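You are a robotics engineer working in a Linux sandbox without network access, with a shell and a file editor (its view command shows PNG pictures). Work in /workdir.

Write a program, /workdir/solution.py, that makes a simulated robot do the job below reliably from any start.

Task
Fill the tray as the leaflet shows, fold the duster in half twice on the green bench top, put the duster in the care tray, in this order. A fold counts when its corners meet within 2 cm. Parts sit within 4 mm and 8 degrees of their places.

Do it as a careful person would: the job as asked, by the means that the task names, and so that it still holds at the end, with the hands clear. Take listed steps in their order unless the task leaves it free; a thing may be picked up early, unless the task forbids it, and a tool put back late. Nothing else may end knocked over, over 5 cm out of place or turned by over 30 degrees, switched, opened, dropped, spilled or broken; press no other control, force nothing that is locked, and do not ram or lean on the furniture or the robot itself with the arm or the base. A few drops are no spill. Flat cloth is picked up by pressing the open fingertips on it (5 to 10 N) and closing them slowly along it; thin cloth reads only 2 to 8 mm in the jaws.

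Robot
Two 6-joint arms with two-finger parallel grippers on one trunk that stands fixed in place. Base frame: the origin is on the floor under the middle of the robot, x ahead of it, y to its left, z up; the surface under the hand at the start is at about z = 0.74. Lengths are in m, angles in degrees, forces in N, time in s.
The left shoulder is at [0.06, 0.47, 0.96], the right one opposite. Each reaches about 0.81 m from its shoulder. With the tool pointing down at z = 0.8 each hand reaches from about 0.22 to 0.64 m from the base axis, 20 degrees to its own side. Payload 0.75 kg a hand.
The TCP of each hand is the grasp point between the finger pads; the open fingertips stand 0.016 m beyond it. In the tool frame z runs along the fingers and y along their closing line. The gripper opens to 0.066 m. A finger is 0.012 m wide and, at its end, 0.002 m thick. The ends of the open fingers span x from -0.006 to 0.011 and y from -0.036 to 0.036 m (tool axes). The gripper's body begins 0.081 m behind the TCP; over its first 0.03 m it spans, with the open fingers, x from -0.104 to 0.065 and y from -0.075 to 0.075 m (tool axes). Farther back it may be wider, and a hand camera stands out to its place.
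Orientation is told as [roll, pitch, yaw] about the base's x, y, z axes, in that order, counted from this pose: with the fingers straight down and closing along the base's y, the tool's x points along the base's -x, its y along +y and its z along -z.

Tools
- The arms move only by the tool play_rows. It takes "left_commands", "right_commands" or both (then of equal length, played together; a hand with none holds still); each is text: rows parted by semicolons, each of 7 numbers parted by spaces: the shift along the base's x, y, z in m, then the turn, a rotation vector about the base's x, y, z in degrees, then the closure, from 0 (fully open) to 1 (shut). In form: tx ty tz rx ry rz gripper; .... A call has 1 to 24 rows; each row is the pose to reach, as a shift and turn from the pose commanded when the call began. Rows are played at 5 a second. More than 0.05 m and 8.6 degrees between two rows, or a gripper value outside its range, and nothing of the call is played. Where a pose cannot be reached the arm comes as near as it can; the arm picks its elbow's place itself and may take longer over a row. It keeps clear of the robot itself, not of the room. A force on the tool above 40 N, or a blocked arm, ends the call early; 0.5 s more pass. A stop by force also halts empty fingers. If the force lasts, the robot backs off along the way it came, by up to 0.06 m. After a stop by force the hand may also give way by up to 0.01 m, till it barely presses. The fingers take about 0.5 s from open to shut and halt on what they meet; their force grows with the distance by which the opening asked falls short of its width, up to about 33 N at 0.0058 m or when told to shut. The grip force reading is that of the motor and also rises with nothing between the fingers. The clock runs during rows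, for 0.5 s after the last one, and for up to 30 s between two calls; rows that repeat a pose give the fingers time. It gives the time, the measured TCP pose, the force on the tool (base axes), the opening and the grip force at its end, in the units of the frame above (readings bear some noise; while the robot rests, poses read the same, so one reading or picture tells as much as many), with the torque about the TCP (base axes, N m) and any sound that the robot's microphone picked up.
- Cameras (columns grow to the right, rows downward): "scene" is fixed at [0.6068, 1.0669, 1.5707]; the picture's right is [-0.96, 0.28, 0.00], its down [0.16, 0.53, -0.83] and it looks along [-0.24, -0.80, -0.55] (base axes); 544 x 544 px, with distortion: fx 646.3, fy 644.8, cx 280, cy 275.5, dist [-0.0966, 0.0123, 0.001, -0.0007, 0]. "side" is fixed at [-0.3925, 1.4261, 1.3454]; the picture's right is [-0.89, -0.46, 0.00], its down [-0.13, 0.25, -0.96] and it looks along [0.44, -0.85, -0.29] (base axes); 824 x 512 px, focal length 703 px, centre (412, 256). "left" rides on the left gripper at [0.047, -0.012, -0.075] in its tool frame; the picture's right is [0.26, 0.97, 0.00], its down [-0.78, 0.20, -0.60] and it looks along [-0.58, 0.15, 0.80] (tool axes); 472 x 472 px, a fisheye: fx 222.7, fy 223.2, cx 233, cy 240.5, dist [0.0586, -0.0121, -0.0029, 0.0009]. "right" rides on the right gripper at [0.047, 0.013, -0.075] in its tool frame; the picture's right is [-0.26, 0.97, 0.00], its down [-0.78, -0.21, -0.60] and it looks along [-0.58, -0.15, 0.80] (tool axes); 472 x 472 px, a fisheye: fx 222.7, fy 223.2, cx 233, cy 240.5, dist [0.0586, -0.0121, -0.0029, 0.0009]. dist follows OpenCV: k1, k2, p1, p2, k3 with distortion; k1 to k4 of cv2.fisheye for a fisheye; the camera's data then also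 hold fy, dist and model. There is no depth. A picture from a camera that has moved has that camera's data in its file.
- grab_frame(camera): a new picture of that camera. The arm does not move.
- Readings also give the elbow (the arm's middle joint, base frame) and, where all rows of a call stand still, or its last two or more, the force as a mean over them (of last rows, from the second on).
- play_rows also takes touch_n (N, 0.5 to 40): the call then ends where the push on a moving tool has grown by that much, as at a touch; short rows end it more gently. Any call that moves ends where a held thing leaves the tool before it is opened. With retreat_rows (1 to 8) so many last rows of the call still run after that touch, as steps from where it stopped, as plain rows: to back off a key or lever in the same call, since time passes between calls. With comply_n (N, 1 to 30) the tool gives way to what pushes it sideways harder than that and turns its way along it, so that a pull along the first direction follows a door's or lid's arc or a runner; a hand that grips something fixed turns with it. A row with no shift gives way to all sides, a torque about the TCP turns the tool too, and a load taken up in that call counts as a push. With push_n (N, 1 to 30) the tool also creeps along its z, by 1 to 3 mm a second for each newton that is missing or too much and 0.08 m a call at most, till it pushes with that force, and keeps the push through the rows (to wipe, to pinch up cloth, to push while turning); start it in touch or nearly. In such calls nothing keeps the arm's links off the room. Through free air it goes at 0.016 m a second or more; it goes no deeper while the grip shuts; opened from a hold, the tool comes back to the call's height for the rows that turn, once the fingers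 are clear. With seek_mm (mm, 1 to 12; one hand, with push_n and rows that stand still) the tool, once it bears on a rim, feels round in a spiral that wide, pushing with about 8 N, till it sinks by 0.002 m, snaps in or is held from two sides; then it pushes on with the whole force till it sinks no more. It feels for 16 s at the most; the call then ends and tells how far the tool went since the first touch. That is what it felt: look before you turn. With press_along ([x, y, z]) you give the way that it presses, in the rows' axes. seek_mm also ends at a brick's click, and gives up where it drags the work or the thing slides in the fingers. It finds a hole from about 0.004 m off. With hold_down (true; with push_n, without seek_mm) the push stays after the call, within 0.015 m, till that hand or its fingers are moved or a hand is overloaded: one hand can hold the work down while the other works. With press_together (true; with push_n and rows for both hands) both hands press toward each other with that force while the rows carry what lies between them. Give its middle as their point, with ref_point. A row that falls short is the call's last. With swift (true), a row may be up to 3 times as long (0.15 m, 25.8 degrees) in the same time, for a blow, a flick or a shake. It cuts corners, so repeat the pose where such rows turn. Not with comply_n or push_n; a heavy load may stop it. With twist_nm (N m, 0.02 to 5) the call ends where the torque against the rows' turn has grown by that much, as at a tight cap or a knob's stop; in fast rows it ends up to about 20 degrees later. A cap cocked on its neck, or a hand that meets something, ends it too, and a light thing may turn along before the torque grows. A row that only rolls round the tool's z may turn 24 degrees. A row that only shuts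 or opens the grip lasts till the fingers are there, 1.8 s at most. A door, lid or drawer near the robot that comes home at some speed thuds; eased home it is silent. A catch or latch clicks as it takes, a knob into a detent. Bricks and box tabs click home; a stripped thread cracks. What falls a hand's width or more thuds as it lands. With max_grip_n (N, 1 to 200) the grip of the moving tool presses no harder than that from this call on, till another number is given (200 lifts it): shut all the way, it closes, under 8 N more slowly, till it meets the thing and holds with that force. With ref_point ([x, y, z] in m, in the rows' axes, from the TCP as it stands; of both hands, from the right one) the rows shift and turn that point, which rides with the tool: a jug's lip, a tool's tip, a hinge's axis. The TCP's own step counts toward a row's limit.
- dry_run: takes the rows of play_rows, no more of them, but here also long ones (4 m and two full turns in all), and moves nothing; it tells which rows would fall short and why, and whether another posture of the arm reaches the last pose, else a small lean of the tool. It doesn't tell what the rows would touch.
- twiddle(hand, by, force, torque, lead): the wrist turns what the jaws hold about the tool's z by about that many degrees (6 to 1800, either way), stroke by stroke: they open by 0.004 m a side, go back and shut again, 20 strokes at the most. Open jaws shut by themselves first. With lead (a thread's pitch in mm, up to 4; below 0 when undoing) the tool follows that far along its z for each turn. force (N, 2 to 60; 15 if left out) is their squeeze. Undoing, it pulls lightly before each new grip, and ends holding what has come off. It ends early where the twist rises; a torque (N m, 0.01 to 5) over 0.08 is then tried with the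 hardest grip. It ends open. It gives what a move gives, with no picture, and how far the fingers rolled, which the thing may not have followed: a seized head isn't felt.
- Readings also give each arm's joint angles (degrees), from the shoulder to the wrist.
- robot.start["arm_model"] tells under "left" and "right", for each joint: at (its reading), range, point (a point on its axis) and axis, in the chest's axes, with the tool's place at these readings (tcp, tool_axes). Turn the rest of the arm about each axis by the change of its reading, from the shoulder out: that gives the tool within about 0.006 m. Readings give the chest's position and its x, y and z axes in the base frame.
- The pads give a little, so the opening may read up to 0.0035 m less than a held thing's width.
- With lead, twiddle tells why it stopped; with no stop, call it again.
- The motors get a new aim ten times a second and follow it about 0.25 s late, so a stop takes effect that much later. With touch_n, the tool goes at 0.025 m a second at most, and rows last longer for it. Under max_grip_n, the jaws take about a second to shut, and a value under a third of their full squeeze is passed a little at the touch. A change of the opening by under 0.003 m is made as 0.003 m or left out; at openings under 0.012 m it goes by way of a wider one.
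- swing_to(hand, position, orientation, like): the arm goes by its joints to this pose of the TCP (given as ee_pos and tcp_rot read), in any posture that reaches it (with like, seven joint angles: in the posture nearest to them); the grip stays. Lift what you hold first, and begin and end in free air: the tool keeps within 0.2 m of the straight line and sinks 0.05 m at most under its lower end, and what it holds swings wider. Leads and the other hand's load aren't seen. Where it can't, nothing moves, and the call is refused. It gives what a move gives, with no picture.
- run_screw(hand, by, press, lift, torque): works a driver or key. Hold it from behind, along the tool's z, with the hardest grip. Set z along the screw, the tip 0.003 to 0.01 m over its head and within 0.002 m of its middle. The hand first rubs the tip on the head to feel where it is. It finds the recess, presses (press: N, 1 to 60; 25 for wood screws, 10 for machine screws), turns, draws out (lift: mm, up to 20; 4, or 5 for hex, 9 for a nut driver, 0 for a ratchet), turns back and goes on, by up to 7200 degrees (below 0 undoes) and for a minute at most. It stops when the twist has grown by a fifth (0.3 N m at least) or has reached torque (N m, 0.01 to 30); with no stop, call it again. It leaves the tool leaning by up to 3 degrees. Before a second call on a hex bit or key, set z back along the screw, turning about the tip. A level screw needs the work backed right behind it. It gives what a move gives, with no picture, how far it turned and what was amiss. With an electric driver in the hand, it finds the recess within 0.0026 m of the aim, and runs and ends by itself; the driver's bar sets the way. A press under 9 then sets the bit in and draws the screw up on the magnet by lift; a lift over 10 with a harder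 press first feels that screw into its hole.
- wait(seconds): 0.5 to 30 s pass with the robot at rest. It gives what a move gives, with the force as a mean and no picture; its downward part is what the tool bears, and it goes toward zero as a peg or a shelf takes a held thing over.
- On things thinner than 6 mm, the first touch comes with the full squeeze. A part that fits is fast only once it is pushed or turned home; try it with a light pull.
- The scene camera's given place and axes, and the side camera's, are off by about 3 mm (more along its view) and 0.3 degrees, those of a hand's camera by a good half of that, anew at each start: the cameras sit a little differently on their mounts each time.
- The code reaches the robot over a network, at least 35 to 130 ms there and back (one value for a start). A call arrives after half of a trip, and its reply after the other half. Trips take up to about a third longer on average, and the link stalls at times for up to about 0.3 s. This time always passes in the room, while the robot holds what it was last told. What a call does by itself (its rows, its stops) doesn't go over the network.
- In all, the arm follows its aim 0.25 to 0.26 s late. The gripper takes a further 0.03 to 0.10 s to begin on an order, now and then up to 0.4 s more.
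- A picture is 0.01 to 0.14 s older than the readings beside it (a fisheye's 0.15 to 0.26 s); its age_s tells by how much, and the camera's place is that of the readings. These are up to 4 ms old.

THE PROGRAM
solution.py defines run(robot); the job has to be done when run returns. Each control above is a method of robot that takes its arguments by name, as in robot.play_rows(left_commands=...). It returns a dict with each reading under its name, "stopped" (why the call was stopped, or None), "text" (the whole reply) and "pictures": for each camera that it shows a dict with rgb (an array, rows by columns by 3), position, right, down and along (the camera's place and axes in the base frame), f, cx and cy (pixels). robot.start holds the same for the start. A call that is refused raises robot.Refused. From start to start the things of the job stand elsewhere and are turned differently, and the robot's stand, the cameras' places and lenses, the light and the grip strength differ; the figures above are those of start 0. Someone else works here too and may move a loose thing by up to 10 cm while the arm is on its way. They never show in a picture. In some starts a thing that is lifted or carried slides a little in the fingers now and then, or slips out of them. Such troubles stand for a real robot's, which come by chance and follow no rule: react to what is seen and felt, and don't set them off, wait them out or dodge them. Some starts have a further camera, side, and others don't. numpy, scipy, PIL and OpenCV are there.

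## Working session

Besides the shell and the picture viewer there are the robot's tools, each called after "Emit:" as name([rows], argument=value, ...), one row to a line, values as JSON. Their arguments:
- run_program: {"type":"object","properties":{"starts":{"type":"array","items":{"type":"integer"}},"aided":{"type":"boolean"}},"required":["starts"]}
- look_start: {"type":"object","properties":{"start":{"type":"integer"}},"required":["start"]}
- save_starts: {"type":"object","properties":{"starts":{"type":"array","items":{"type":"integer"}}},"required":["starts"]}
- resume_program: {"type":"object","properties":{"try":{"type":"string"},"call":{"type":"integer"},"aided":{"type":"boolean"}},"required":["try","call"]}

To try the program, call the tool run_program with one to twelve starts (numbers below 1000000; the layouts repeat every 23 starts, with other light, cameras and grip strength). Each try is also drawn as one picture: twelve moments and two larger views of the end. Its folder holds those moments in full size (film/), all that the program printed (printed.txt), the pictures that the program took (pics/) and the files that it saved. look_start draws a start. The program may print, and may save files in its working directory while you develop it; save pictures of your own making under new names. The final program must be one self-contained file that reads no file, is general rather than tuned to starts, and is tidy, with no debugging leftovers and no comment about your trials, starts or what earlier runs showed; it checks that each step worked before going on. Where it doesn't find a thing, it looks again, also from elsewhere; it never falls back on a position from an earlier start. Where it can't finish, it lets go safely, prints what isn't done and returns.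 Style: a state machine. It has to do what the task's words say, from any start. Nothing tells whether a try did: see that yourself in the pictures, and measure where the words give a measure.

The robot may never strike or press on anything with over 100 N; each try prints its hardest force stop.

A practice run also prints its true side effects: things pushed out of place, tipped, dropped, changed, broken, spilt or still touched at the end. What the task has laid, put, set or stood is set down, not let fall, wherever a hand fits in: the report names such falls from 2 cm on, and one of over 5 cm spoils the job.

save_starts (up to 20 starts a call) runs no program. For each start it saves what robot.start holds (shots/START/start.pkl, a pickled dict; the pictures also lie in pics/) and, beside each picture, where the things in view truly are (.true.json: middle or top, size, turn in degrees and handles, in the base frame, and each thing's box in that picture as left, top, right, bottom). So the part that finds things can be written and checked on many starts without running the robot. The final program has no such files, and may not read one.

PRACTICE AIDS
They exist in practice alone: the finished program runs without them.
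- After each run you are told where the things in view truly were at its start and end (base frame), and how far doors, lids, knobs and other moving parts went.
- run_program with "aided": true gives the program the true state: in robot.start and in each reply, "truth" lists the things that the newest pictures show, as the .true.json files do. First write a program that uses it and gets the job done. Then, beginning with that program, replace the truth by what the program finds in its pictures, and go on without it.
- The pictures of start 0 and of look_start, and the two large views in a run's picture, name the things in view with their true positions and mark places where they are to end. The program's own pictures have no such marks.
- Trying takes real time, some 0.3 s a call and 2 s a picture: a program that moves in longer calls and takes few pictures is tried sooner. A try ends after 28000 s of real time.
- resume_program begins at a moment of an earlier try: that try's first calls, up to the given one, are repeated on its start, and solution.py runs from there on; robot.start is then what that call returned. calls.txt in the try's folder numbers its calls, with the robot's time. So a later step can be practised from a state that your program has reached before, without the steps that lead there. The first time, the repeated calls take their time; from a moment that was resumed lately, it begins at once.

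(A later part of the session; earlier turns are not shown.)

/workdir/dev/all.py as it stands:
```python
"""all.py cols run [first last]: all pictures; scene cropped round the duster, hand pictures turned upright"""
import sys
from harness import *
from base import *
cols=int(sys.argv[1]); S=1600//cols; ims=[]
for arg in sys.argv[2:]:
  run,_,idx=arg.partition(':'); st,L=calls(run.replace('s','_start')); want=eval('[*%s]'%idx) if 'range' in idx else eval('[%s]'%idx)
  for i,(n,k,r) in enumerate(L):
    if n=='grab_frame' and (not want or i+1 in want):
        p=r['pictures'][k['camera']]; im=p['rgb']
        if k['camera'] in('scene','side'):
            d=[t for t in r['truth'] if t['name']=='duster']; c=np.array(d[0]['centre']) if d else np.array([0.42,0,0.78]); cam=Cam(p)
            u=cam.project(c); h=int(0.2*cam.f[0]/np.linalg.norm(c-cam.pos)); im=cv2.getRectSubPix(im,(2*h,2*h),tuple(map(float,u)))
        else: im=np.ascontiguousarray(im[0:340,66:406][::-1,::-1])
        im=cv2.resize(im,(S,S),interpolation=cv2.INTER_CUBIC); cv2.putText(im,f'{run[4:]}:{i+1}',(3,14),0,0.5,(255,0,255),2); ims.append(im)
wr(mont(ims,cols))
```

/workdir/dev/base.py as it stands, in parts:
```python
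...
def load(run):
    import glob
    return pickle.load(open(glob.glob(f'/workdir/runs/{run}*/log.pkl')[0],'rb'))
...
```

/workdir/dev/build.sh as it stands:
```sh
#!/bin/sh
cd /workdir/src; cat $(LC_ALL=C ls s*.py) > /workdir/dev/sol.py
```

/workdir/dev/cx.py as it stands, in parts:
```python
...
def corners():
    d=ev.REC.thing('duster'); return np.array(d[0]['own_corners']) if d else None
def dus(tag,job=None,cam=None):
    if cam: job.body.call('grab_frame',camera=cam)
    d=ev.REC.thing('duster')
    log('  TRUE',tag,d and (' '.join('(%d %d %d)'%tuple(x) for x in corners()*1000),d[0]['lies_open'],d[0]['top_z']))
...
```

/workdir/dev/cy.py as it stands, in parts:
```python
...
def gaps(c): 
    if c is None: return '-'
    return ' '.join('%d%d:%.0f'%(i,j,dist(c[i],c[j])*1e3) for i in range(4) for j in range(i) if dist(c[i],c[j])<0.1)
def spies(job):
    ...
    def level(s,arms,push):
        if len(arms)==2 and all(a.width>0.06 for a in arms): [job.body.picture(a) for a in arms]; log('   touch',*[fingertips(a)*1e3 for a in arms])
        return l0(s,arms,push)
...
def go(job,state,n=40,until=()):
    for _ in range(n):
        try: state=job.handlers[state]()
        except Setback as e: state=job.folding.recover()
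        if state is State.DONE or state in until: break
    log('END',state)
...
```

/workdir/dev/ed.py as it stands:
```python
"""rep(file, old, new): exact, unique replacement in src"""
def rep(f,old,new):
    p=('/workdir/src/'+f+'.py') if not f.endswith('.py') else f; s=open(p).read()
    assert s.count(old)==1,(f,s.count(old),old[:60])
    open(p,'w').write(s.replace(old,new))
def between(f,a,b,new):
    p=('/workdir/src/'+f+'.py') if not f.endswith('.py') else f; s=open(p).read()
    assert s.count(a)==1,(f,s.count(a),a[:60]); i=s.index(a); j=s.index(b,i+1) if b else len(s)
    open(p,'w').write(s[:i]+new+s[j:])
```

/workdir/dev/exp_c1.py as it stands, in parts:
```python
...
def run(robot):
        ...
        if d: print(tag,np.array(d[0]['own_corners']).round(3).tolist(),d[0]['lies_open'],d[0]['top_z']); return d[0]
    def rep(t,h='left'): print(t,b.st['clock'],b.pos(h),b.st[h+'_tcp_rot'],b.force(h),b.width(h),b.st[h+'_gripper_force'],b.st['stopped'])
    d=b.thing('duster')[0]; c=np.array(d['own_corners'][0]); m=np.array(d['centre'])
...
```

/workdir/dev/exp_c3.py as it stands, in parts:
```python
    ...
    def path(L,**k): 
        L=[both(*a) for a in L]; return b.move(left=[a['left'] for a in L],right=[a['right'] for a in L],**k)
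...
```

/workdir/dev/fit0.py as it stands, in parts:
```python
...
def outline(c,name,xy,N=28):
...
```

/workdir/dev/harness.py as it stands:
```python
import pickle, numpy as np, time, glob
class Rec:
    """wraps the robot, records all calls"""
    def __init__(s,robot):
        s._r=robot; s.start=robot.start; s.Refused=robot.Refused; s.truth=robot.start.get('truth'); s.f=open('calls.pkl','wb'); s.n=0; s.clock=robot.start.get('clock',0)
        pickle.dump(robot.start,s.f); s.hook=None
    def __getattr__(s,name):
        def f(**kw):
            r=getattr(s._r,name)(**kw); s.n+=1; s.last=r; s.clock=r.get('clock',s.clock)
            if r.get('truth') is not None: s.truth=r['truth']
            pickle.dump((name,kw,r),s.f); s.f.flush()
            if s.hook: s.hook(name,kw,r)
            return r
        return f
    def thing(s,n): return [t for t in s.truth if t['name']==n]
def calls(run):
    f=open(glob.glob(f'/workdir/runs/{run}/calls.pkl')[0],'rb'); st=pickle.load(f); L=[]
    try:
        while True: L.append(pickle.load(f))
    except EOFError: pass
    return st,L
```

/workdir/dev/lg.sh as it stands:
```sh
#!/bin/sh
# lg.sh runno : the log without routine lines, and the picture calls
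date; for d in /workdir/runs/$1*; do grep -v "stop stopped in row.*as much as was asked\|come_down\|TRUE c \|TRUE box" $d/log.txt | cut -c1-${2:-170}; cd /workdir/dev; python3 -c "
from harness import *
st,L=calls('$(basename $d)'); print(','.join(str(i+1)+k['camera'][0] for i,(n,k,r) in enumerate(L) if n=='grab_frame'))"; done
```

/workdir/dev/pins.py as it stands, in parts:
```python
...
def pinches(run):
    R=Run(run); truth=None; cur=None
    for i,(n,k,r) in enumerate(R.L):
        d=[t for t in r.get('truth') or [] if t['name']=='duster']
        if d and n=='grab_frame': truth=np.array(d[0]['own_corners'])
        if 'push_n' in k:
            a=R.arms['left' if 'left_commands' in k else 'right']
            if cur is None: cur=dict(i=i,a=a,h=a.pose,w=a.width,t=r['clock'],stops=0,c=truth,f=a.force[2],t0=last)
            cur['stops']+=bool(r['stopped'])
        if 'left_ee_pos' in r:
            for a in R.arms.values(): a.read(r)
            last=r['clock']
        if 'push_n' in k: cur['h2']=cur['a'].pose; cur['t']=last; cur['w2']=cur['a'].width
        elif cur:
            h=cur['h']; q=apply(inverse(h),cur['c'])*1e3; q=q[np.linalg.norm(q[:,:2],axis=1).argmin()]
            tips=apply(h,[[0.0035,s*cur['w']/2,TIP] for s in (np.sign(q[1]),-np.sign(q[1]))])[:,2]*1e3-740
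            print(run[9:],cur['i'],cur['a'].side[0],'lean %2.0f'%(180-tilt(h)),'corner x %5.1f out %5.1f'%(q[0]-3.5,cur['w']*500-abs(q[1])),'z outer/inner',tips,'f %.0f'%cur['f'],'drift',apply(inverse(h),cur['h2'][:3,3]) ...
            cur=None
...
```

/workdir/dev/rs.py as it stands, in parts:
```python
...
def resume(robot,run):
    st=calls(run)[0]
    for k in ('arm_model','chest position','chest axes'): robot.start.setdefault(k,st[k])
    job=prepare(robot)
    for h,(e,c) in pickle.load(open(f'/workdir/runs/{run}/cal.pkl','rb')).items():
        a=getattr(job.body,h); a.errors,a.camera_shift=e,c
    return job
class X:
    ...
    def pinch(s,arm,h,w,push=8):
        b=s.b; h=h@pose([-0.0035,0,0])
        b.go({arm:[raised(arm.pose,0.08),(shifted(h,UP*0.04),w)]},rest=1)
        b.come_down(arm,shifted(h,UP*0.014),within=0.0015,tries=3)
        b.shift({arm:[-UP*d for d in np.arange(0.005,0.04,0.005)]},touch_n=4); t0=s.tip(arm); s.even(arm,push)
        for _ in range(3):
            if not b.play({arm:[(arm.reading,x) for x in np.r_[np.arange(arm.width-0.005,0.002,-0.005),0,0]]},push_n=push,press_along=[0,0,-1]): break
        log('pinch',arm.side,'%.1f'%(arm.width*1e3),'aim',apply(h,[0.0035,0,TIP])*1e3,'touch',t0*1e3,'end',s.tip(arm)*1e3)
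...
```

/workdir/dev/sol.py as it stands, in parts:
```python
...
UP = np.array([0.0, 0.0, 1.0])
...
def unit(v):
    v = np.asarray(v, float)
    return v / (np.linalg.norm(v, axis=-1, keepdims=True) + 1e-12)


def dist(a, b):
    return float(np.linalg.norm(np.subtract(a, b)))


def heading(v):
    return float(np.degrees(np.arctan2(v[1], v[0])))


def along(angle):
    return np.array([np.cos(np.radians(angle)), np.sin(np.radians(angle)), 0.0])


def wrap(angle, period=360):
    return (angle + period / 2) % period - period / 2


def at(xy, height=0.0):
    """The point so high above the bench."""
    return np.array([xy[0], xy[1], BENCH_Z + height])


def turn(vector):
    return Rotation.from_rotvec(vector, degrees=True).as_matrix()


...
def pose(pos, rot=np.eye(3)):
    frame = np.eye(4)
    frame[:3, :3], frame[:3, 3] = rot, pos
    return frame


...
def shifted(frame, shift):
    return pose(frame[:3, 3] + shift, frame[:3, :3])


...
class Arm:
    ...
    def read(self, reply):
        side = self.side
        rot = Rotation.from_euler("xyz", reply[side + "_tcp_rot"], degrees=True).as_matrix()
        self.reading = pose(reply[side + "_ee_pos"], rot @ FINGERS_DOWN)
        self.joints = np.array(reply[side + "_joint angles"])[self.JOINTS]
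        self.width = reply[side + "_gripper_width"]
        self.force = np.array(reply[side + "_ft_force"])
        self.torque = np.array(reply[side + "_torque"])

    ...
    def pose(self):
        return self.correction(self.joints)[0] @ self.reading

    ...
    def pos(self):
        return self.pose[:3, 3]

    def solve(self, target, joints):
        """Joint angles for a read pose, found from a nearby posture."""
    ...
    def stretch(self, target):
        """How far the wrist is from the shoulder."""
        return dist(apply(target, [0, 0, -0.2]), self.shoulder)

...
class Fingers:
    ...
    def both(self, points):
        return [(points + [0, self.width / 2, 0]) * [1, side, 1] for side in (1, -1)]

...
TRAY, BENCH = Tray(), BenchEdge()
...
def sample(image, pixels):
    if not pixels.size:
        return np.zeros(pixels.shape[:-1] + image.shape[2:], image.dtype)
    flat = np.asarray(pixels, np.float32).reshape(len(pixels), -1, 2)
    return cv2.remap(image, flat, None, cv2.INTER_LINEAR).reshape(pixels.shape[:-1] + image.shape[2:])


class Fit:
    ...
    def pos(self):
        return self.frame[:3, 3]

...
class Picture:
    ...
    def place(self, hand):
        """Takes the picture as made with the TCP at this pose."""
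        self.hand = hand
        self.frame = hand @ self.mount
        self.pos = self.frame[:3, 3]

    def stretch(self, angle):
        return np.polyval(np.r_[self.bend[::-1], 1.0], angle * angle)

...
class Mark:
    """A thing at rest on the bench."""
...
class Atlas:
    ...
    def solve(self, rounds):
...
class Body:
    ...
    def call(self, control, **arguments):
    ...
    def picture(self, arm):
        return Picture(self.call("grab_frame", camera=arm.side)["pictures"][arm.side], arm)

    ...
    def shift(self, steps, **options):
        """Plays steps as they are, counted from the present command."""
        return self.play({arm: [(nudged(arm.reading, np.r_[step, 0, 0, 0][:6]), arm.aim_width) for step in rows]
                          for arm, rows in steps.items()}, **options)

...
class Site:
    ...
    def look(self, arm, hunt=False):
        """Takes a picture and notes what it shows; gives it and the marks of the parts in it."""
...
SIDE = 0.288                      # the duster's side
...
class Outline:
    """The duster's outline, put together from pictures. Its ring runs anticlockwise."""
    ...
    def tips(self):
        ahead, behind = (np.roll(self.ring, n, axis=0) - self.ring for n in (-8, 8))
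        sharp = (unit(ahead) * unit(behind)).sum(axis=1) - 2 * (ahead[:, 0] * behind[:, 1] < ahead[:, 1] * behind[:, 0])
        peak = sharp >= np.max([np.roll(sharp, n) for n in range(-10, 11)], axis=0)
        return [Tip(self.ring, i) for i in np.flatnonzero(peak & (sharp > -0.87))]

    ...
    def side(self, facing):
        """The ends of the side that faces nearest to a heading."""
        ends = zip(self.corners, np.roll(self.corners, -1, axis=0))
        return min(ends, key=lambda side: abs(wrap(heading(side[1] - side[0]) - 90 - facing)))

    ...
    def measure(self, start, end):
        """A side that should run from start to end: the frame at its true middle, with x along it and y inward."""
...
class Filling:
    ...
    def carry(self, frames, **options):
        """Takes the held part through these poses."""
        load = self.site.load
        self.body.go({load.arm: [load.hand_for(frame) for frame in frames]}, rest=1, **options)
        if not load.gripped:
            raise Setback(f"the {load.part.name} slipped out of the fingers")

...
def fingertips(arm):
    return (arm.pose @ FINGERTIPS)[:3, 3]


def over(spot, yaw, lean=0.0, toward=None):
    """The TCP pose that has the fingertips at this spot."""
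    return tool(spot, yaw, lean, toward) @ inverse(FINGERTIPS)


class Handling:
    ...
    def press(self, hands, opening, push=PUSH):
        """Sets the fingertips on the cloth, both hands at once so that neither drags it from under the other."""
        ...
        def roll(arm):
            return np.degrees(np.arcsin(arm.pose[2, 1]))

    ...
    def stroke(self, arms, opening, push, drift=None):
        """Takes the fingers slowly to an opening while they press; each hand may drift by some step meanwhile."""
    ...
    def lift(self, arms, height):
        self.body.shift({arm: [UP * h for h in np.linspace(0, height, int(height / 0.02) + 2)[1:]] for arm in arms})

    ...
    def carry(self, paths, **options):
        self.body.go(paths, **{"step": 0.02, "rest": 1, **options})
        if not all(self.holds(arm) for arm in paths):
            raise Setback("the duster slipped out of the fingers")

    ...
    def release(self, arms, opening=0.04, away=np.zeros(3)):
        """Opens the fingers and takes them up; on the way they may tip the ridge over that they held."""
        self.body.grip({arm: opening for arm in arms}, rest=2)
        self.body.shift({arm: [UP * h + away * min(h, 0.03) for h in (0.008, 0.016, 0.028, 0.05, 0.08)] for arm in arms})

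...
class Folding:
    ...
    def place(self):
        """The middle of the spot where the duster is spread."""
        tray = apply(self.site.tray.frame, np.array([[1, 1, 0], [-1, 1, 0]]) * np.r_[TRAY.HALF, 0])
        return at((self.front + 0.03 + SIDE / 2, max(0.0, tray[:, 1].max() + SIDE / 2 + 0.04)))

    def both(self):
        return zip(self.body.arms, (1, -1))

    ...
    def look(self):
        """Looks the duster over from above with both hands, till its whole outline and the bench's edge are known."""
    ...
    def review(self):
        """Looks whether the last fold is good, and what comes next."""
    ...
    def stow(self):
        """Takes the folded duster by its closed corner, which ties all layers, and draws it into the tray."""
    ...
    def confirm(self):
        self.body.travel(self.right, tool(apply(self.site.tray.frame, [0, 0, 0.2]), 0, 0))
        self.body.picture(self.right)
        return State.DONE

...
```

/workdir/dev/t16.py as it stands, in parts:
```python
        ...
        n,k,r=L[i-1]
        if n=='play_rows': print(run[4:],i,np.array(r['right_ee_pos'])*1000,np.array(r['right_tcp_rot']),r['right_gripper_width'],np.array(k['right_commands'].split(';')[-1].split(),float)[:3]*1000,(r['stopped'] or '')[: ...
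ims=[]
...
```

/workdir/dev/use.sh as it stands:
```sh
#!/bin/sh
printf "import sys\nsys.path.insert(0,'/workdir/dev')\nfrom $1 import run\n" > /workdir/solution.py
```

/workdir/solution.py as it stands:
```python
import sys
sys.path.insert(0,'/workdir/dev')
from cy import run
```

```bash
cd /workdir/dev; cat > t26.py <<'E'
from harness import *
import sys,glob,os
for d in sorted(glob.glob('/workdir/runs/%s_*'%sys.argv[1])):
    st,L=calls(os.path.basename(d)); k0=0
    for l in open(d+'/log.txt'):
        if 'SETBACK' in l and 'not found' not in l and int(l.split()[0])<(230 if 'start6' in d else 999):
            n=int(l.split()[0]); out=[]
            for i in range(n-7,n):
                nm,k,r=L[i]
                if nm=='play_rows': out.append('%s%s%.0f/%.0f z%.0f/%.0f'%('P' if 'push_n' in k else '','!' if r['stopped'] else '',r['left_gripper_width']*1e3,r['right_gripper_width']*1e3,r['left_ee_pos'][2]*1e3-756,r['right_ee_pos'][2]*1e3-756))
            print(d[-7:],n,l.split('SETBACK')[1].strip()[:110] if 'slipped' not in l else '','|',', '.join(out))
E
python3 t26.py 049; grep -n "edge\|BENCH" ../src/s3_site.py ../src/s4_parts.py | head -20; grep -n "class BenchEdge" -A14 ../src/s1b_shapes.py
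```

```text
_start0 291  | P40/40 z-0/2, P40/40 z-0/2, P40/40 z-0/2, P0/2 z-0/2, 0/2 z17/12, 0/2 z327/334
start10 124  | P39/39 z2/2, P39/39 z2/1, P39/39 z2/2, P2/0 z1/2, !2/0 z14/17, 2/0 z323/323
start10 170  | P39/39 z2/10, P39/39 z2/10, P39/39 z2/10, P0/2 z2/10, 0/2 z12/10, 0/2 z329/318
start10 190  | P40/40 z2/4, P40/40 z2/4, P40/40 z2/4, P0/8 z2/4, 0/2 z7/5, 0/2 z340/336
start11 118  | P40/40 z1/3, P40/40 z1/3, P40/40 z1/3, P3/0 z1/3, 2/0 z16/7, 2/0 z330/343
start11 331  | P66/40 z224/2, P66/40 z224/2, P66/0 z224/2, 66/0 z224/17, 66/0 z225/365, 66/0 z225/20
_start4 97  | 40/66 z-3/227, P40/66 z-3/227, P0/66 z-2/227, 0/66 z2/227, 0/66 z262/227, 0/66 z29/227
_start4 146  | P40/40 z-1/2, P40/40 z-1/2, P40/40 z-1/2, P2/0 z-1/3, 2/0 z3/13, 2/0 z321/336
_start5 111 stopped in row 6 (right hand): the held thing left the tool; the commanded pose is now the measured one | 39/40 z3/0, P39/40 z2/-1, P39/40 z2/-1, P2/8 z2/-1, 2/7 z14/0, !2/0 z145/146
_start5 154  | P39/66 z1/226, P39/66 z1/226, P7/66 z2/226, !0/66 z15/226, 0/66 z369/226, 0/66 z14/226
_start5 181  | P66/40 z227/-1, P!66/15 z226/-1, P66/0 z227/-1, 66/0 z227/2, 66/0 z226/267, 66/0 z226/31
_start6 185 left hand out of reach, approached as far as the arm can: row 20 (row 20: the arm would meet the robot's body; | P2/2 z0/4, 2/2 z19/22, 2/2 z323/334, 2/2 z316/323, 2/2 z32/37
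_start6 203  | 40/40 z3/4, P40/40 z3/4, P40/40 z3/4, P6/2 z3/4, !0/2 z16/12, 0/2 z326/327
_start6 227  | P66/39 z228/0, P66/0 z228/0, 66/0 z228/16, 66/0 z228/364, 66/0 z228/78, 66/0 z228/24
_start9 69  | P66/41 z227/2, P66/40 z227/2, P66/0 z227/2, 66/0 z227/2, 66/0 z227/366, 66/0 z227/30
_start9 85 stopped in row 4 (left hand): the held thing left the tool; the commanded pose is now the measured one | 39/66 z14/235, 39/66 z6/235, P39/66 z6/235, P6/66 z5/235, 0/66 z6/235, !0/66 z91/235
_start9 129  | P40/40 z0/5, P40/40 z0/5, P39/40 z0/5, P2/0 z0/6, 2/0 z15/7, 2/0 z334/343
_start9 245 stopped in row 10 (left hand): the held thing left the tool; the commanded pose is now the measured one | P39/40 z-0/1, P8/2 z-0/1, 7/2 z2/11, 8/2 z338/335, !0/2 z205/206
../src/s3_site.py:34:        self.tray = self.edge = None
../src/s3_site.py:47:        edge = picture.find_bench_edge() if picture.pos[0] < 0.45 else None
../src/s3_site.py:48:        known = self.parts + [m for m in (self.edge, None if self.tray_touched else self.tray) if m]
../src/s3_site.py:49:        everything = fits + [fit for fit in (tray, edge) if fit]
../src/s3_site.py:54:        if edge:
../src/s3_site.py:55:            self.edge = marks[edge]
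../src/s3_site.py:86:            near = np.linalg.norm(points - picture.pos[:2], axis=1) < min(0.3, 1.5 * (picture.pos[2] - BENCH_Z))
../src/s3_site.py:112:        points = np.c_[self.CELLS, np.full(len(self.CELLS), BENCH_Z)]
../src/s3_site.py:113:        slant = np.linalg.norm(self.CELLS - picture.pos[:2], axis=1) / (picture.pos[2] - BENCH_Z)
../src/s4_parts.py:80:                    room = np.maximum(aside, points[..., 2] - BENCH_Z - obstacles[:, 3]).min(initial=0.025)
../src/s4_parts.py:208:            if load.pose[2, 3] < BENCH_Z + 0.004:
166:class BenchEdge:
167-    """The bench top's edge toward the robot; it runs along y."""
168-
169-    name = "bench"
170-
171-    def edges(self, eye):
172-        return Edges([straight([0, -0.6, 0], [0, 0.5, 0], [-1, 0, 0], COLOUR["bench"], ANY, 110)])
173-
174-
175-class Fingers:
176-    """The fingers at an opening, in the tool's frame."""
177-
178-    WEDGE = np.array([[-2, 0, 16.4], [9, 0, 16.4], [7.6, 4, 16.8], [36, 0, -59], [-10, 1, -59], [23.3, 35, -59], [-10, 35, -59]]) / 1000
179-    KNUCKLE = np.array([[x, y, z] for x, z in ((-0.02, -0.05), (0.019, -0.036), (0.032, -0.05), (0.034, -0.068), (-0.02, -0.08))
180-                        for y in (0.003, 0.038)])
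```

```bash
cd /workdir/dev; cat > t27.py <<'E'
from data import *
from scipy.stats import rankdata
D=pickle.load(open('looks.pkl','rb')); X=[];Y=[];G=[];O=[]
for k,d in D.items():
    if d['area']>0.8*SIDE**2: continue
    o=Outline.__new__(Outline); o.ring=ring=d['ring']; c=d['true']; im=cv2.imdecode(d['im'],1); m=d['middle']
    g=np.log(cv2.GaussianBlur(im[...,1].astype(np.float32),(0,0),1.0)+8); gr=np.hypot(*np.gradient(cv2.GaussianBlur(g,(0,0),0.7)))
    px=lambda q:np.stack([(m[1]+0.24-q[...,1]),(m[0]+0.24-q[...,0])],-1)*1000
    tang=unit(np.roll(ring,-2,0)-np.roll(ring,2,0)); inn=tang[:,::-1]*[-1,1]
    prof=np.stack([sample(g,px(ring+inn*s/1000)) for s in(-22,-12,-5,3,6,10,16)],1); gi=np.stack([sample(gr,px(ring+inn*s/1000)) for s in(5,8,12,16)],1)
    hull=cv2.convexHull(ring.astype(np.float32)); far=np.linalg.norm(ring-m[:2],axis=1).max()
    for t in o.tips():
        i=np.linalg.norm(ring-t.pos[:2],axis=1).argmin(); ar=np.roll(ring,-i,0); S=[np.arange(3,16),-np.arange(3,16)]; ix=lambda s:(i+s)%len(ring)
        ang=[wrap(heading(ar[-n]-ar[0])-heading(ar[n]-ar[0])-180)+180 for n in(2,4,8,14,25)]
        f={'a2':ang[0]/30,'a4':ang[1]/30,'a8':ang[2]/30,'a14':ang[3]/30,'a25':ang[4]/30,'a8sq':((ang[2]-90)/30)**2,'a14sq':((ang[3]-90)/30)**2,'bent':np.log(t.bent+0.002),
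           'out':dist(t.pos,m)/0.05,'rel':dist(t.pos,m)/far*3,'hull':min(cv2.pointPolygonTest(hull,tuple(map(float,t.pos[:2])),True),0.02)*100}
        for nm,v in dict(shadow=prof[:,0]-prof[:,2],shadow2=prof[:,1]-prof[:,2],round=np.abs(prof[:,3]-prof[:,5]),round2=prof[:,5]-prof[:,3],grad=gi.mean(1)*5).items():
            a,b=sorted(v[ix(s)].mean()*10 for s in S); f[nm+'lo']=a; f[nm+'hi']=b
        X.append(list(f.values())); Y.append(np.linalg.norm(c[:,:2]-t.pos[:2],axis=1).min()<0.02); G.append(k[0]); O.append(t.odds)
N=list(f); X=np.array(X); Y=np.array(Y); G=np.array(G); print(len(Y),Y.mean())
auc=lambda s:(rankdata(s)[Y].mean()-(Y.sum()+1)/2)/(~Y).sum()
print('odds',round(auc(O),3),' '.join('%s %.2f'%(n,auc(X[:,i])) for i,n in enumerate(N)))
def fit(X,Y):
    A=np.c_[X,np.ones(len(X))]; w=np.zeros(A.shape[1])
    for _ in range(15):
        p=1/(1+np.exp(-A@w)); w+=np.linalg.solve((A.T*(p*(1-p)))@A+0.5*np.eye(len(w)),A.T@(Y-p)-0.5*w)
    return w
def cvd(cols):
    s=np.zeros(len(Y))
    for g in set(G): s[G==g]=np.c_[X[G==g][:,cols],np.ones((G==g).sum())]@fit(X[G!=g][:,cols],Y[G!=g])
    return auc(s)
sel=[]
for _ in range(8):
    b=max((cvd(sel+[i]),i) for i in range(len(N)) if i not in sel); sel.append(b[1]); print(N[b[1]],round(b[0],3),fit(X[:,sel],Y).round(2))
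E
python3 t27.py
```

```text
575 0.38782608695652177
odds 0.716 a2 0.31 a4 0.29 a8 0.28 a14 0.30 a25 0.31 a8sq 0.28 a14sq 0.30 bent 0.47 out 0.63 rel 0.62 hull 0.45 shadowlo 0.39 shadowhi 0.37 shadow2lo 0.41 shadow2hi 0.38 roundlo 0.43 roundhi 0.39 round2lo 0.47 round2hi 0.43 gradlo 0.39 gradhi 0.37
a8sq 0.715 [-0.76  0.53]
gradhi 0.745 [-0.76 -0.48  1.07]
shadowhi 0.75 [-0.74 -0.38 -0.18  1.17]
bent 0.751 [-0.75 -0.41 -0.18  0.14  1.87]
out 0.752 [-0.7  -0.41 -0.15  0.24  0.37  1.25]
a4 0.753 [-0.6  -0.41 -0.14  0.18  0.4  -0.26  1.93]
a2 0.758 [-0.49 -0.46 -0.16  0.24  0.37 -1.36  1.16  1.25]
shadow2lo 0.758 [-0.48 -0.44 -0.22  0.23  0.35 -1.43  1.2   0.16  1.35]
```

```bash
cd /workdir/dev; cat > t28.py <<'E'
from harness import *
import sys
np.set_printoptions(precision=1,suppress=True)
for a in sys.argv[1:]:
    run,r=a.split(':'); st,L=calls(run.replace('s','_start')); lo,hi=map(int,r.split('-')); print(run)
    for i in range(lo-1,hi):
        nm,k,r=L[i]
        if nm=='play_rows': print(i+1,'%.1f'%r['clock'],'P' if 'push_n' in k else ' ',len((k.get('left_commands') or k['right_commands']).split(';')),(r['stopped'] or '')[:30],*['| w%.1f g%.0f %s F%s'%(r[s+'_gripper_width']*1e3,r[s+'_gripper_force'],np.array(r[s+'_ee_pos'])*1e3,np.array(r[s+'_ft_force'])) for s in('left','right')])
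E
python3 t28.py 049s2:206-216 049s2:249-258 049s7:292-298; python3 all.py 4 049s2:213,214,253,254 049s7:298,299,308,309
```

```text
049s2
206 376.5 P 3  | w65.9 g0 [410.6 147.2 759.6] F[-1.9  2.7 10.7] | w65.9 g0 [ 401.4 -121.8  760.7] F[-3.1 -2.  12.6]
207 377.6 P 3  | w65.9 g0 [410.7 147.  759.6] F[-2.   2.  10.7] | w65.9 g0 [ 401.5 -121.7  760.7] F[-2.1 -1.5 10.2]
208 378.8 P 3  | w65.9 g0 [411.1 146.7 759.6] F[-2.7  1.1 10. ] | w65.9 g0 [ 401.8 -121.4  760.7] F[-3.1 -2.5 11.7]
209 379.9 P 3  | w65.9 g0 [411.2 146.7 759.6] F[-1.9  2.3 10.4] | w65.9 g0 [ 401.9 -121.4  760.7] F[-2.8 -1.9 11.7]
210 384.4 P 10  | w2.2 g21 [413.1 144.9 759.8] F[-0.6  0.9  9. ] | w12.2 g14 [ 402.8 -121.   761. ] F[-0.4 -0.6 11.8]
211 385.4   2  | w2.2 g21 [407.4 149.5 770.2] F[ 2.  -0.3 -1. ] | w12.2 g14 [ 397.1 -126.2  769.8] F[ 1.4  1.7 -1.8]
215 387.5   7  | w2.2 g21 [407.6 149.9 885.8] F[-0.4 -0.8 -1.1] | w12.2 g14 [ 395.6 -125.3  886.5] F[-1.   0.7 -2.2]
216 390.4   11  | w2.2 g21 [207.1 141.2 924.9] F[ 1.8 -3.  -0.5] | w12.2 g13 [ 209.8 -137.9  929. ] F[ 1.3  2.2 -0.5]
049s2
249 443.0 P 3  | w65.6 g0 [402.8  68.7 760.9] F[-1.7  3.  10.3] | w65.6 g0 [420.5 -59.9 763.6] F[-3.1 -2.4 10.6]
250 447.8 P 10  | w9.7 g19 [406.1  66.  760.5] F[ 0.8 -1.3 12.1] | w2.7 g21 [424.3 -58.1 763.4] F[-0.5  0.7 12.7]
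251 448.7   2  | w8.1 g15 [400.3  72.  769.2] F[ 1.2 -2.4 -1.7] | w2.7 g21 [418.  -64.  771.1] F[ 2.   2.  -1.6]
255 450.8   7  | w8.1 g16 [399.8  72.6 884.5] F[ 0.2 -0.7 -1.8] | w2.7 g22 [415.9 -63.9 886.1] F[ 0.6  0.4 -1.7]
256 453.6   11  | w8.1 g16 [206.7  71.8 924.4] F[ 0.9 -2.5  0. ] | w2.7 g21 [211.4 -68.  930.2] F[ 2.2  2.1 -0.4]
257 454.5   2  | w8.4 g16 [205.2  73.6 924.8] F[ 1.3 -4.  -0.4] | w2.7 g21 [209.2 -70.3 930.8] F[ 0.8  5.2 -1.7]
049s7
292 528.6 P 3  | w65.7 g0 [397.   87.6 759.8] F[-2.3  2.9 11.3] | w65.8 g0 [415.5 -26.2 761.7] F[-2.  -2.1  9.2]
293 529.8 P 3  | w65.7 g0 [397.1  87.5 759.8] F[-1.3  2.  11.2] | w66.0 g0 [415.8 -25.8 761.6] F[-2.3 -3.  11.5]
294 533.6 P 10 stopped in row 8 (left hand):  | w6.9 g0 [397.5  84.7 759.9] F[-1.3  0.1  4.9] | w6.1 g1 [418.6 -24.4 762.1] F[0.4 0.3 2.2]
295 535.6 P 2  | w3.0 g30 [400.1  81.2 760. ] F[-1.7  2.4 11.2] | w2.5 g33 [422.7 -19.9 761.8] F[-2.5 -2.2 11.3]
296 536.6   2  | w3.0 g30 [396.5  84.7 769.7] F[ 1.4 -2.3 -2.3] | w2.2 g33 [417.5 -25.  767.7] F[ 2.1  2.9 -1.6]
```

View /workdir/dev/a.png

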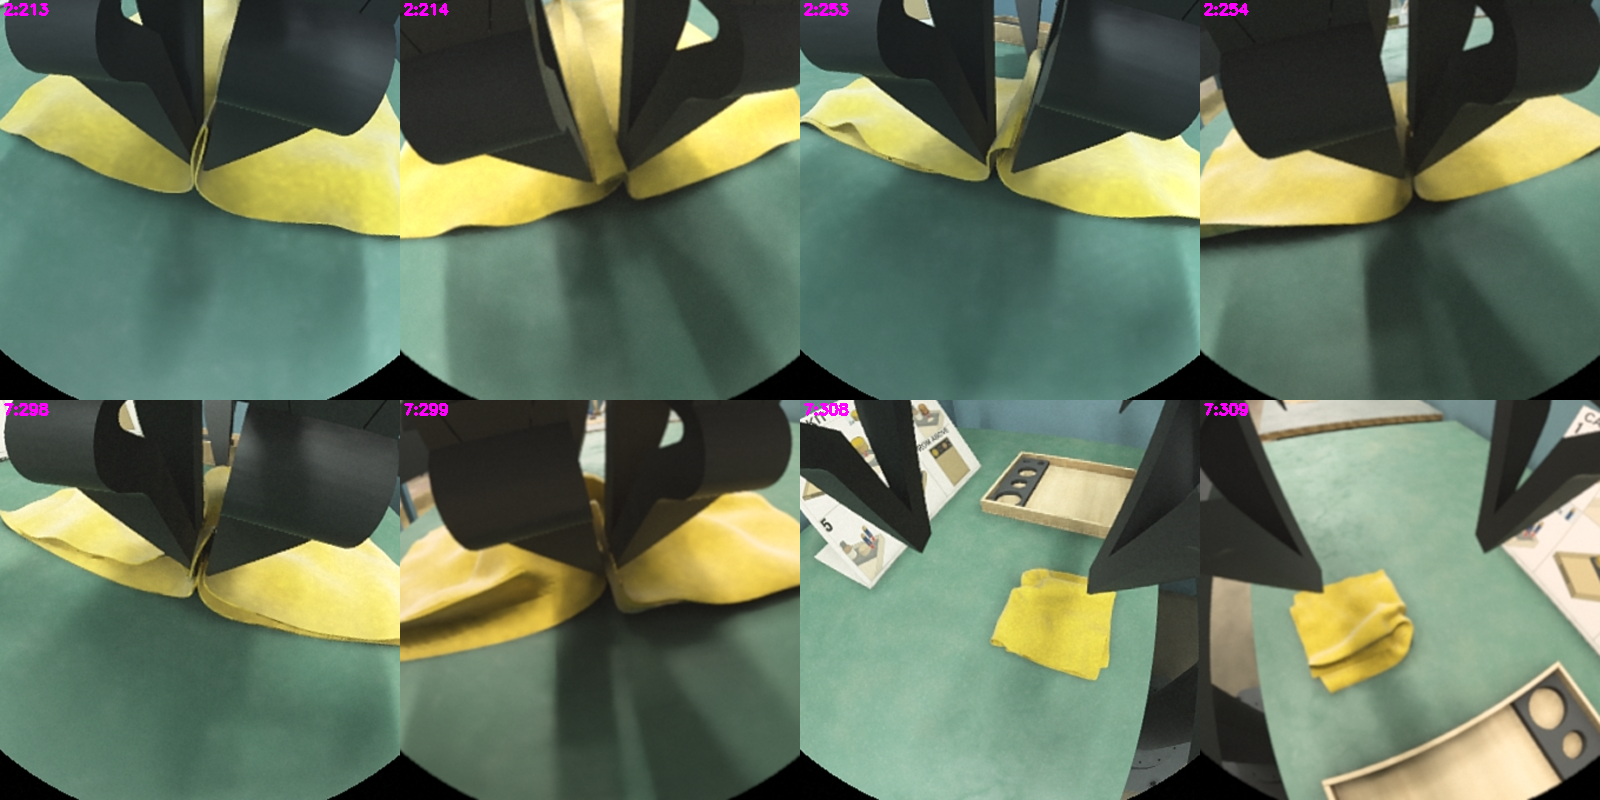

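```bash
cd /workdir/dev; cat > p1.py <<'E'
from ed import *
between('s3b_outline','    def measure(self, start, end):',None,'''    def measure(self, start, end):
        """A side that should run from start to end: the frame at its true middle, with x along it and y inward."""
        half, frame = dist(start, end) / 2, pose((start + end) / 2, turn(UP * heading(end - start)))
        x, y = ((self.ring - frame[:2, 3]) @ frame[:2, :2]).T
        ends = [x[(np.abs(x - sign * half) < 0.022) & (np.abs(y - 0.027) < 0.015)] for sign in (-1, 1)]
        flanks = [y[(np.abs(x - place) < 0.018) & (np.abs(y) < 0.022)] for place in (0.028 - half, 0, half - 0.028)]
        if min(map(len, ends + flanks)) < 8:
            return None
        first, middle, last = map(np.median, flanks)
        return frame @ pose([sum(map(np.median, ends)) / 2, middle, 0], turn(UP * heading([2 * half - 0.056, last - first])))

    def corner(self, guess, one, other):
        """The true place of a corner near the guess, from which the sides run in these two directions."""
        axes = np.array([one, other])
        for reach in (0.03, 0.012):
            local = (self.ring - guess[:2]) @ axes[:, :2].T
            facing = (np.roll(local, -2, axis=0) - np.roll(local, 2, axis=0)) ** 2
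            sides = [local[(np.abs(local[:, 1 - i] - 0.02) < reach + 0.002) & (np.abs(local[:, i]) < reach) & (facing[:, i] < facing[:, 1 - i]), i] for i in (0, 1)]
            if min(map(len, sides)) < 5:
                return None
            guess = guess + np.array([np.median(side) for side in sides]) @ axes
        return guess
''')
E
python3 p1.py; sh build.sh
cat > e21.py <<'E'
from cy import *
from rs import resume
def T(job,tag): job.body.call('grab_frame',camera='scene'); dus(tag); log('      ',*[fingertips(a)*1e3 for a in job.body.arms],gaps(corners()))
def second(job,w=0.04,rim=0.009,inset=(0.014,0.014),pin=False):
    f=job.folding; b=job.body; H=f.hands; L,R=arms=b.arms; F=f.front; lean=30
    cl,cr=f.outline.side(180); u=along(heading(cr-cl)+90); v=np.cross(UP,u); yaw=heading(u)
    guess={L:cl,R:cr}
    b.go({a:[over(guess[a]+0.05*u+UP*0.09,yaw-90*s,lean)] for a,s in f.both()},rest=2)
    c={a:Outline([b.picture(a)]).corner(guess[a],u,-s*v) for a,s in f.both()}; log('corners',c[L]*1e3,c[R]*1e3)
    hands={a:over(c[a]+(rim+w/2)*u-s*v*i,yaw-90*s,lean) for (a,s),i in zip(f.both(),inset)}
    H.pinch(hands,w); span=dist(fingertips(L),fingertips(R)); y=f.place[1]
    def paths(course): return {a:[pose(at((F+x,y+s*span/2),z),turn([0,t,0]))@over(np.zeros(3),-90*s,lean) for x,z,t in course] for a,s in f.both()}
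    H.carry(paths([(0.08,0.12,0),(0.08,0.28,0)]),step=0.03); span=H.stretch(span+0.006)
    H.carry(paths([(-0.03,0.28,0),(-0.03,0.19,0),(0.04,0.185,0),(0.12,0.15,0),(0.2,0.1,0),(0.215,0.09,0)]),step=0.025); T(job,'drawn')
    H.carry(paths([(0.16,0.105,0),(0.115,0.085,0)]),step=0.015); T(job,'back')
    u,v=along(0),along(90)
    c={a:Outline([b.picture(a)]).corner(at((F+0.05,y+s*(span/2+0.014))),u,-s*v) for a,s in f.both()}; log('lower',*[q if q is None else q*1e3 for q in c.values()])
    goal={L:c[L]+(rim+0.002)*u-v*inset[0]}; goal[R]=c[R]+(rim+0.002)*u; goal[R][1]=goal[L][1]-span
    H.carry({a:[over(goal[a]+[dx,0,z],-90*s,lean) for dx,z in((0.025,0.05),(0.006,0.022))] for a,s in f.both()},step=0.012)
    for z in (0.012,0.005):
        b.shift({a:[(goal[a]+UP*z-fingertips(a))*k for k in(0.5,1,1)] for a in arms})
    log('goal',goal[L]*1e3,goal[R]*1e3); T(job,'placed'); [b.picture(a) for a in arms]
    if pin:
        H.level(arms,4); H.stroke(arms,w+0.005,4,{a:u*w/2 for a in arms}); H.lift(arms,0.06)
    else: H.release(arms,0.016)
    f.folds,f.crease,f.spot=2,0.0,at((F+0.12,y)); f.review()
def start(robot,run):
    job=resume(robot,run); spies(job); job.site.tray=Mark(TRAY,pickle.load(open(f'/workdir/runs/{run}/tray.pkl','rb'))); job.site.look=lambda *a,**k:None
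    f=job.folding; f.spot=at((0.42,0)); return job
def run(robot):
    job=start(robot,'049_start2'); f=job.folding; f.folds=1; f.look(); second(job); f.stow(); f.confirm()
E
sh use.sh e21
```

```text
(no output)
```

Emit:
resume_program(try="049_start2", call=238, aided=true)

```text
start 2: the program crashed; ended at 471 s after 28 calls; force stops 0; side effects: care cloth is still touched; picture: runs/050_start2/film.png
truly, at the start (base frame, m): wax tin middle [0.373, 0.182, 0.755], turned -125.0 degrees; oil bottle middle [0.438, 0.375, 0.782], turned 150.0 degrees; cork sanding block middle [0.313, 0.087, 0.757], turned -139.0 degrees; filler stick middle [0.493, 0.36, 0.766], turned 43.0 degrees; filler stick middle [0.366, 0.28, 0.766], turned -172.0 degrees; duster middle [0.561, 0.245, 0.756], its own corners [[0.537, 0.364, 0.743], [0.53, 0.267, 0.744], [0.646, 0.152, 0.741], [0.54, 0.263, 0.787]], 20% lying open; green bench top top [0.608, -0.05, 0.74], turned -90.0 degrees; care tray top [0.391, -0.375, 0.744], turned -90.0 degrees
truly, at the end (base frame, m): wax tin middle [0.484, 0.742, 0.755], turned -81.0 degrees; oil bottle middle [0.297, 0.745, 0.782], turned 165.0 degrees; cork sanding block middle [0.435, 0.725, 0.757], turned -84.0 degrees; filler stick middle [0.352, 0.745, 0.766], turned 55.0 degrees; filler stick middle [0.399, 0.746, 0.766], turned -141.0 degrees; duster middle [0.339, -0.013, 0.763], its own corners [[0.338, 0.063, 0.799], [0.244, 0.048, 0.748], [0.237, 0.034, 0.748], [0.341, 0.06, 0.789]], 29% lying open; green bench top top [0.608, -0.05, 0.74], turned -90.0 degrees; care tray top [0.391, -0.375, 0.744], turned -90.0 degrees; care tray middle [0.428, -0.375, 0.755], turned -90.0 degrees; leaflet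 middle [0.795, -0.157, 0.873], turned -103.0 degrees
truly, parts that move: sample box lid flap turns from 90 (shut) to 0 (open) degrees: 0 at the start, 0 to 0 on the way, 0 at the end; sample box right lid wing turns from 90 (shut) to 0 (open) degrees: 0 at the start, 0 to 0 on the way, 0 at the end; sample box lid turns from 90 (shut) to 0 (open) degrees: 0 at the start, 0 to 0 on the way, 0 at the end; sample box left lid wing turns from 90 (shut) to 0 (open) degrees: 0 at the start, 0 to 0 on the way, 0 at the end
Traceback (most recent call last):
  File "/workdir/dev/e21.py", line 31, in run
    job=start(robot,'049_start2'); f=job.folding; f.folds=1; f.look(); second(job); f.stow(); f.confirm()
                                                                       ~~~~~~^^^^^
  File "/workdir/dev/e21.py", line 18, in second
    goal={L:c[L]+(rim+0.002)*u-v*inset[0]}; goal[R]=c[R]+(rim+0.002)*u; goal[R][1]=goal[L][1]-span
            ~~~~^~~~~~~~~~~~~~
TypeError: unsupported operand type(s) for +: 'NoneType' and 'float'
```

```bash
cd /workdir; sed -i 's/| cut -c1-${2:-170}/| sed "s\/\\(\\.[0-9][0-9]\\)[0-9]*\/\\1\/g" | cut -c1-${2:-170}/' dev/lg.sh; sh dev/lg.sh 050 250
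```

```text
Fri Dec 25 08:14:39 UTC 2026
3 430   TRUE look ('(256 61 749) (543 81 742) (542 85 741) (253 57 741)', 0.49, 0.75)
3 430    look area 0.51 stray 7 fit 11 cuts [2.35 4.19  9.87 5.45] front 234 quad [273. -78. 570. -65. 557.  88. 260.  61.] GAPS 21:4 30:9
6 433 corners [260.93  55.84 740.    ] [272.28  -75.57 740.    ]
18 458   TRUE pinched ('(272 62 747) (524 80 742) (523 84 741) (271 57 741)', 0.44, 0.77)
18 458    pinch left 4.3 [288.69  43.91 760.68] right 3.0 [297.13  -59.12 758.32 ]
22 463   TRUE hanging ('(296 70 1004) (301 50 771) (300 47 762) (300 65 996)', 0.05, 1.03)
22 463    stretch span 105 pull 13.7 [ 312.68   52.85 1019.54] [ 314.61  -52.07 1018.20]
24 468   TRUE drawn ('(430 63 818) (247 48 748) (239 34 748) (433 59 808)', 0.36, 0.85)
24 468        [446.44  58.23 834.37] [447.04 -58.86 837.10] 21:16 30:11
26 470   TRUE back ('(338 63 799) (244 48 748) (237 34 748) (341 60 789)', 0.29, 0.83)
26 470        [353.21  57.17 816.73] [352.45 -57.70 815.16] 21:16 30:11
28 470 lower None None
2l,3r,5l,6r,18s,22s,24s,26s,27l,28r
```

```bash
cd /workdir/dev; cat > full.py <<'E'
"""full.py cols run:n,n -> whole hand pictures (upright), scene crops"""
import sys
s=open('/workdir/dev/all.py').read().replace('im[0:340,66:406]','im[0:472,0:472]'); exec(s)
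E
python3 full.py 4 050s2:5,6,18,22,24,26,27,28
```

```text
(no output)
```

View /workdir/dev/a.png

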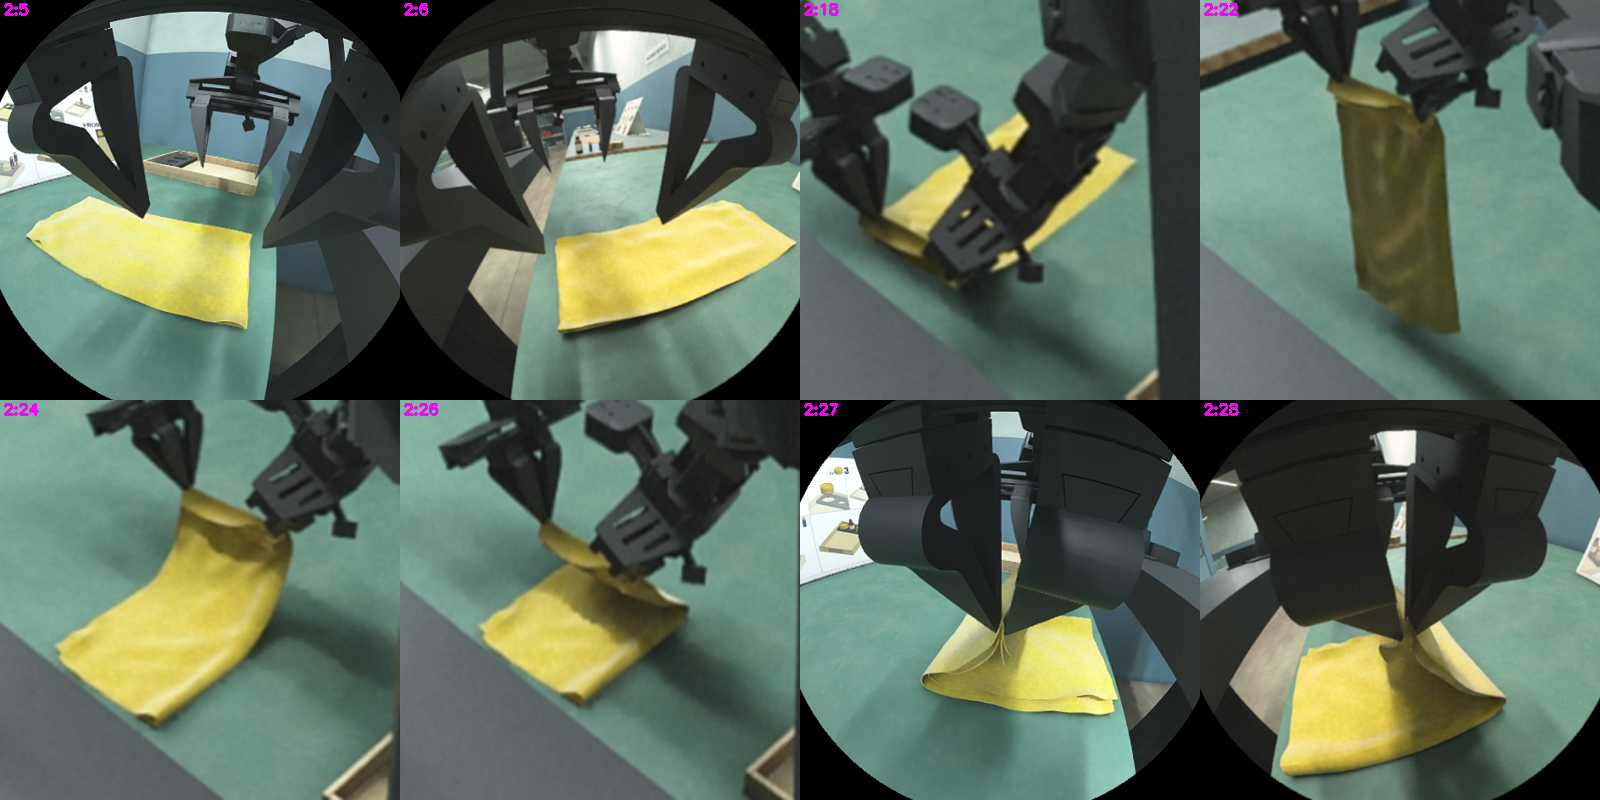

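```bash
cd /workdir/dev; grep -n "def variant" -A3 *.py | head -5; cat > e22.py <<'E'
from e21 import *
import os
def variant(): return int(os.path.basename(os.getcwd())[:3])-int(open('/workdir/dev/first').read())
def slack_pinch(job,hands,w,give=0.005):
    H=job.folding.hands; b=job.body; L,R=b.arms
    H.press(hands,w); H.stroke(hands,0,10); span=dist(fingertips(L),fingertips(R)); e=unit(fingertips(R)-fingertips(L))*give
    b.shift({L:[UP*0.012+e,UP*0.03+e,UP*0.05+e],R:[UP*0.012-e,UP*0.03-e,UP*0.05-e]}); T(job,'pinched %.1f %.1f span %.0f'%(L.width*1e3,R.width*1e3,span*1e3)); return span-give*1.5
def drape(job,w,inset):
    f=job.folding; b=job.body; H=f.hands; L,R=arms=b.arms; lean=30; f.INSET=(0.014,inset)
    span=slack_pinch(job,f.aim(),w); H.carry({a:[shifted(a.pose,UP*0.1)] for a in arms}); T(job,'up')
    def paths(course): return {a:[pose(at((f.front+x,f.place[1]+s*span/2),z),turn([0,t,0]))@over(np.zeros(3),-90*s,lean) for x,z,t in course] for a,s in f.both()}
    H.carry(paths([(0.1,0.16,0),(-0.03,0.16,10)]),step=0.025); T(job,'gap'); log(R.force-L.force)
    H.carry(paths([(-0.03,0.075,15),(0.03,0.07,25),(0.09,0.05,35),(0.15,0.02,35),(0.18,0.008,35),(0.19,0.003,35)]),step=0.018); T(job,'laid'); log(R.force-L.force)
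    H.release(arms,0.022,np.array([1.3,0,0])); f.folds,f.crease,f.spot=2,0.0,at((f.front+0.14,f.place[1])); f.review()
def second(job,w=0.04,rim=0.009,inset=(0.016,0.014),pin=False):
    f=job.folding; b=job.body; H=f.hands; L,R=arms=b.arms; F=f.front; lean=30
    cl,cr=f.outline.side(180); u=along(heading(cr-cl)+90); v=np.cross(UP,u); yaw=heading(u)
    guess={L:cl,R:cr}
    b.go({a:[over(guess[a]+0.05*u+UP*0.09,yaw-90*s,lean)] for a,s in f.both()},rest=2)
    c={a:Outline([b.picture(a)]).corner(guess[a],u,-s*v) for a,s in f.both()}; log('corners',c[L]*1e3,c[R]*1e3)
    span=slack_pinch(job,{a:over(c[a]+(rim+w/2)*u-s*v*i,yaw-90*s,lean) for (a,s),i in zip(f.both(),inset)},w); y=f.place[1]
    def paths(course): return {a:[pose(at((F+x,y+s*span/2),z),turn([0,t,0]))@over(np.zeros(3),-90*s,lean) for x,z,t in course] for a,s in f.both()}
    H.carry(paths([(0.08,0.12,0),(0.08,0.28,0)]),step=0.03); T(job,'up'); log(R.force-L.force)
    H.carry(paths([(-0.03,0.28,0),(-0.03,0.19,0),(0.04,0.185,0),(0.12,0.15,0),(0.22,0.1,0),(0.255,0.09,0)]),step=0.025); T(job,'drawn')
    H.carry(paths([(0.19,0.105,0),(0.135,0.085,0)]),step=0.015); T(job,'back')
    u,v=along(0),along(90)
    c={a:Outline([b.picture(a)]).corner(at((F+0.05,y+s*(span/2+0.014))),u,-s*v) for a,s in f.both()}; log('lower',*[q if q is None else q*1e3 for q in c.values()])
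    goal={L:c[L]+(rim+0.006)*u-v*inset[0]}; goal[R]=c[R]+(rim+0.006)*u; goal[R][1]=goal[L][1]-span
    H.carry({a:[over(goal[a]+[dx,0,z],-90*s,lean) for dx,z in((0.03,0.04),(0.012,0.018))] for a,s in f.both()},step=0.012)
    for z in (0.01,0.005):
        b.shift({a:[(goal[a]+UP*z-fingertips(a))*k for k in(0.5,1,1)] for a in arms})
    log('goal',goal[L]*1e3,goal[R]*1e3); T(job,'placed'); [b.picture(a) for a in arms]
    if pin:
        H.level(arms,4); H.stroke(arms,w+0.005,4,{a:u*w/2 for a in arms}); H.lift(arms,0.06)
    else: H.release(arms,0.016)
    f.folds,f.crease,f.spot=2,0.0,at((F+0.12,y)); f.review()
def run(robot):
    job=start(robot,'049_start2'); f=job.folding; f.folds=1; f.look(); v=variant()
    [lambda:drape(job,0.066,0.016),lambda:drape(job,0.044,0.016),lambda:second(job)][v]()
E
echo 51 > first; sh use.sh e22
```

```text
e11.py:3:def variant():
e11.py-4-    n=int(os.path.basename(os.getcwd())[:3]); return n-int(open('/workdir/dev/first').read())
e11.py-5-def scoop(x,arm,edge,inward,t,w,push,gap=0.006,lean=0,cap=0.35):
e11.py-6-    b=x.b; ax=np.cross(inward,UP)      # turning about ax lifts the inner finger
--
```

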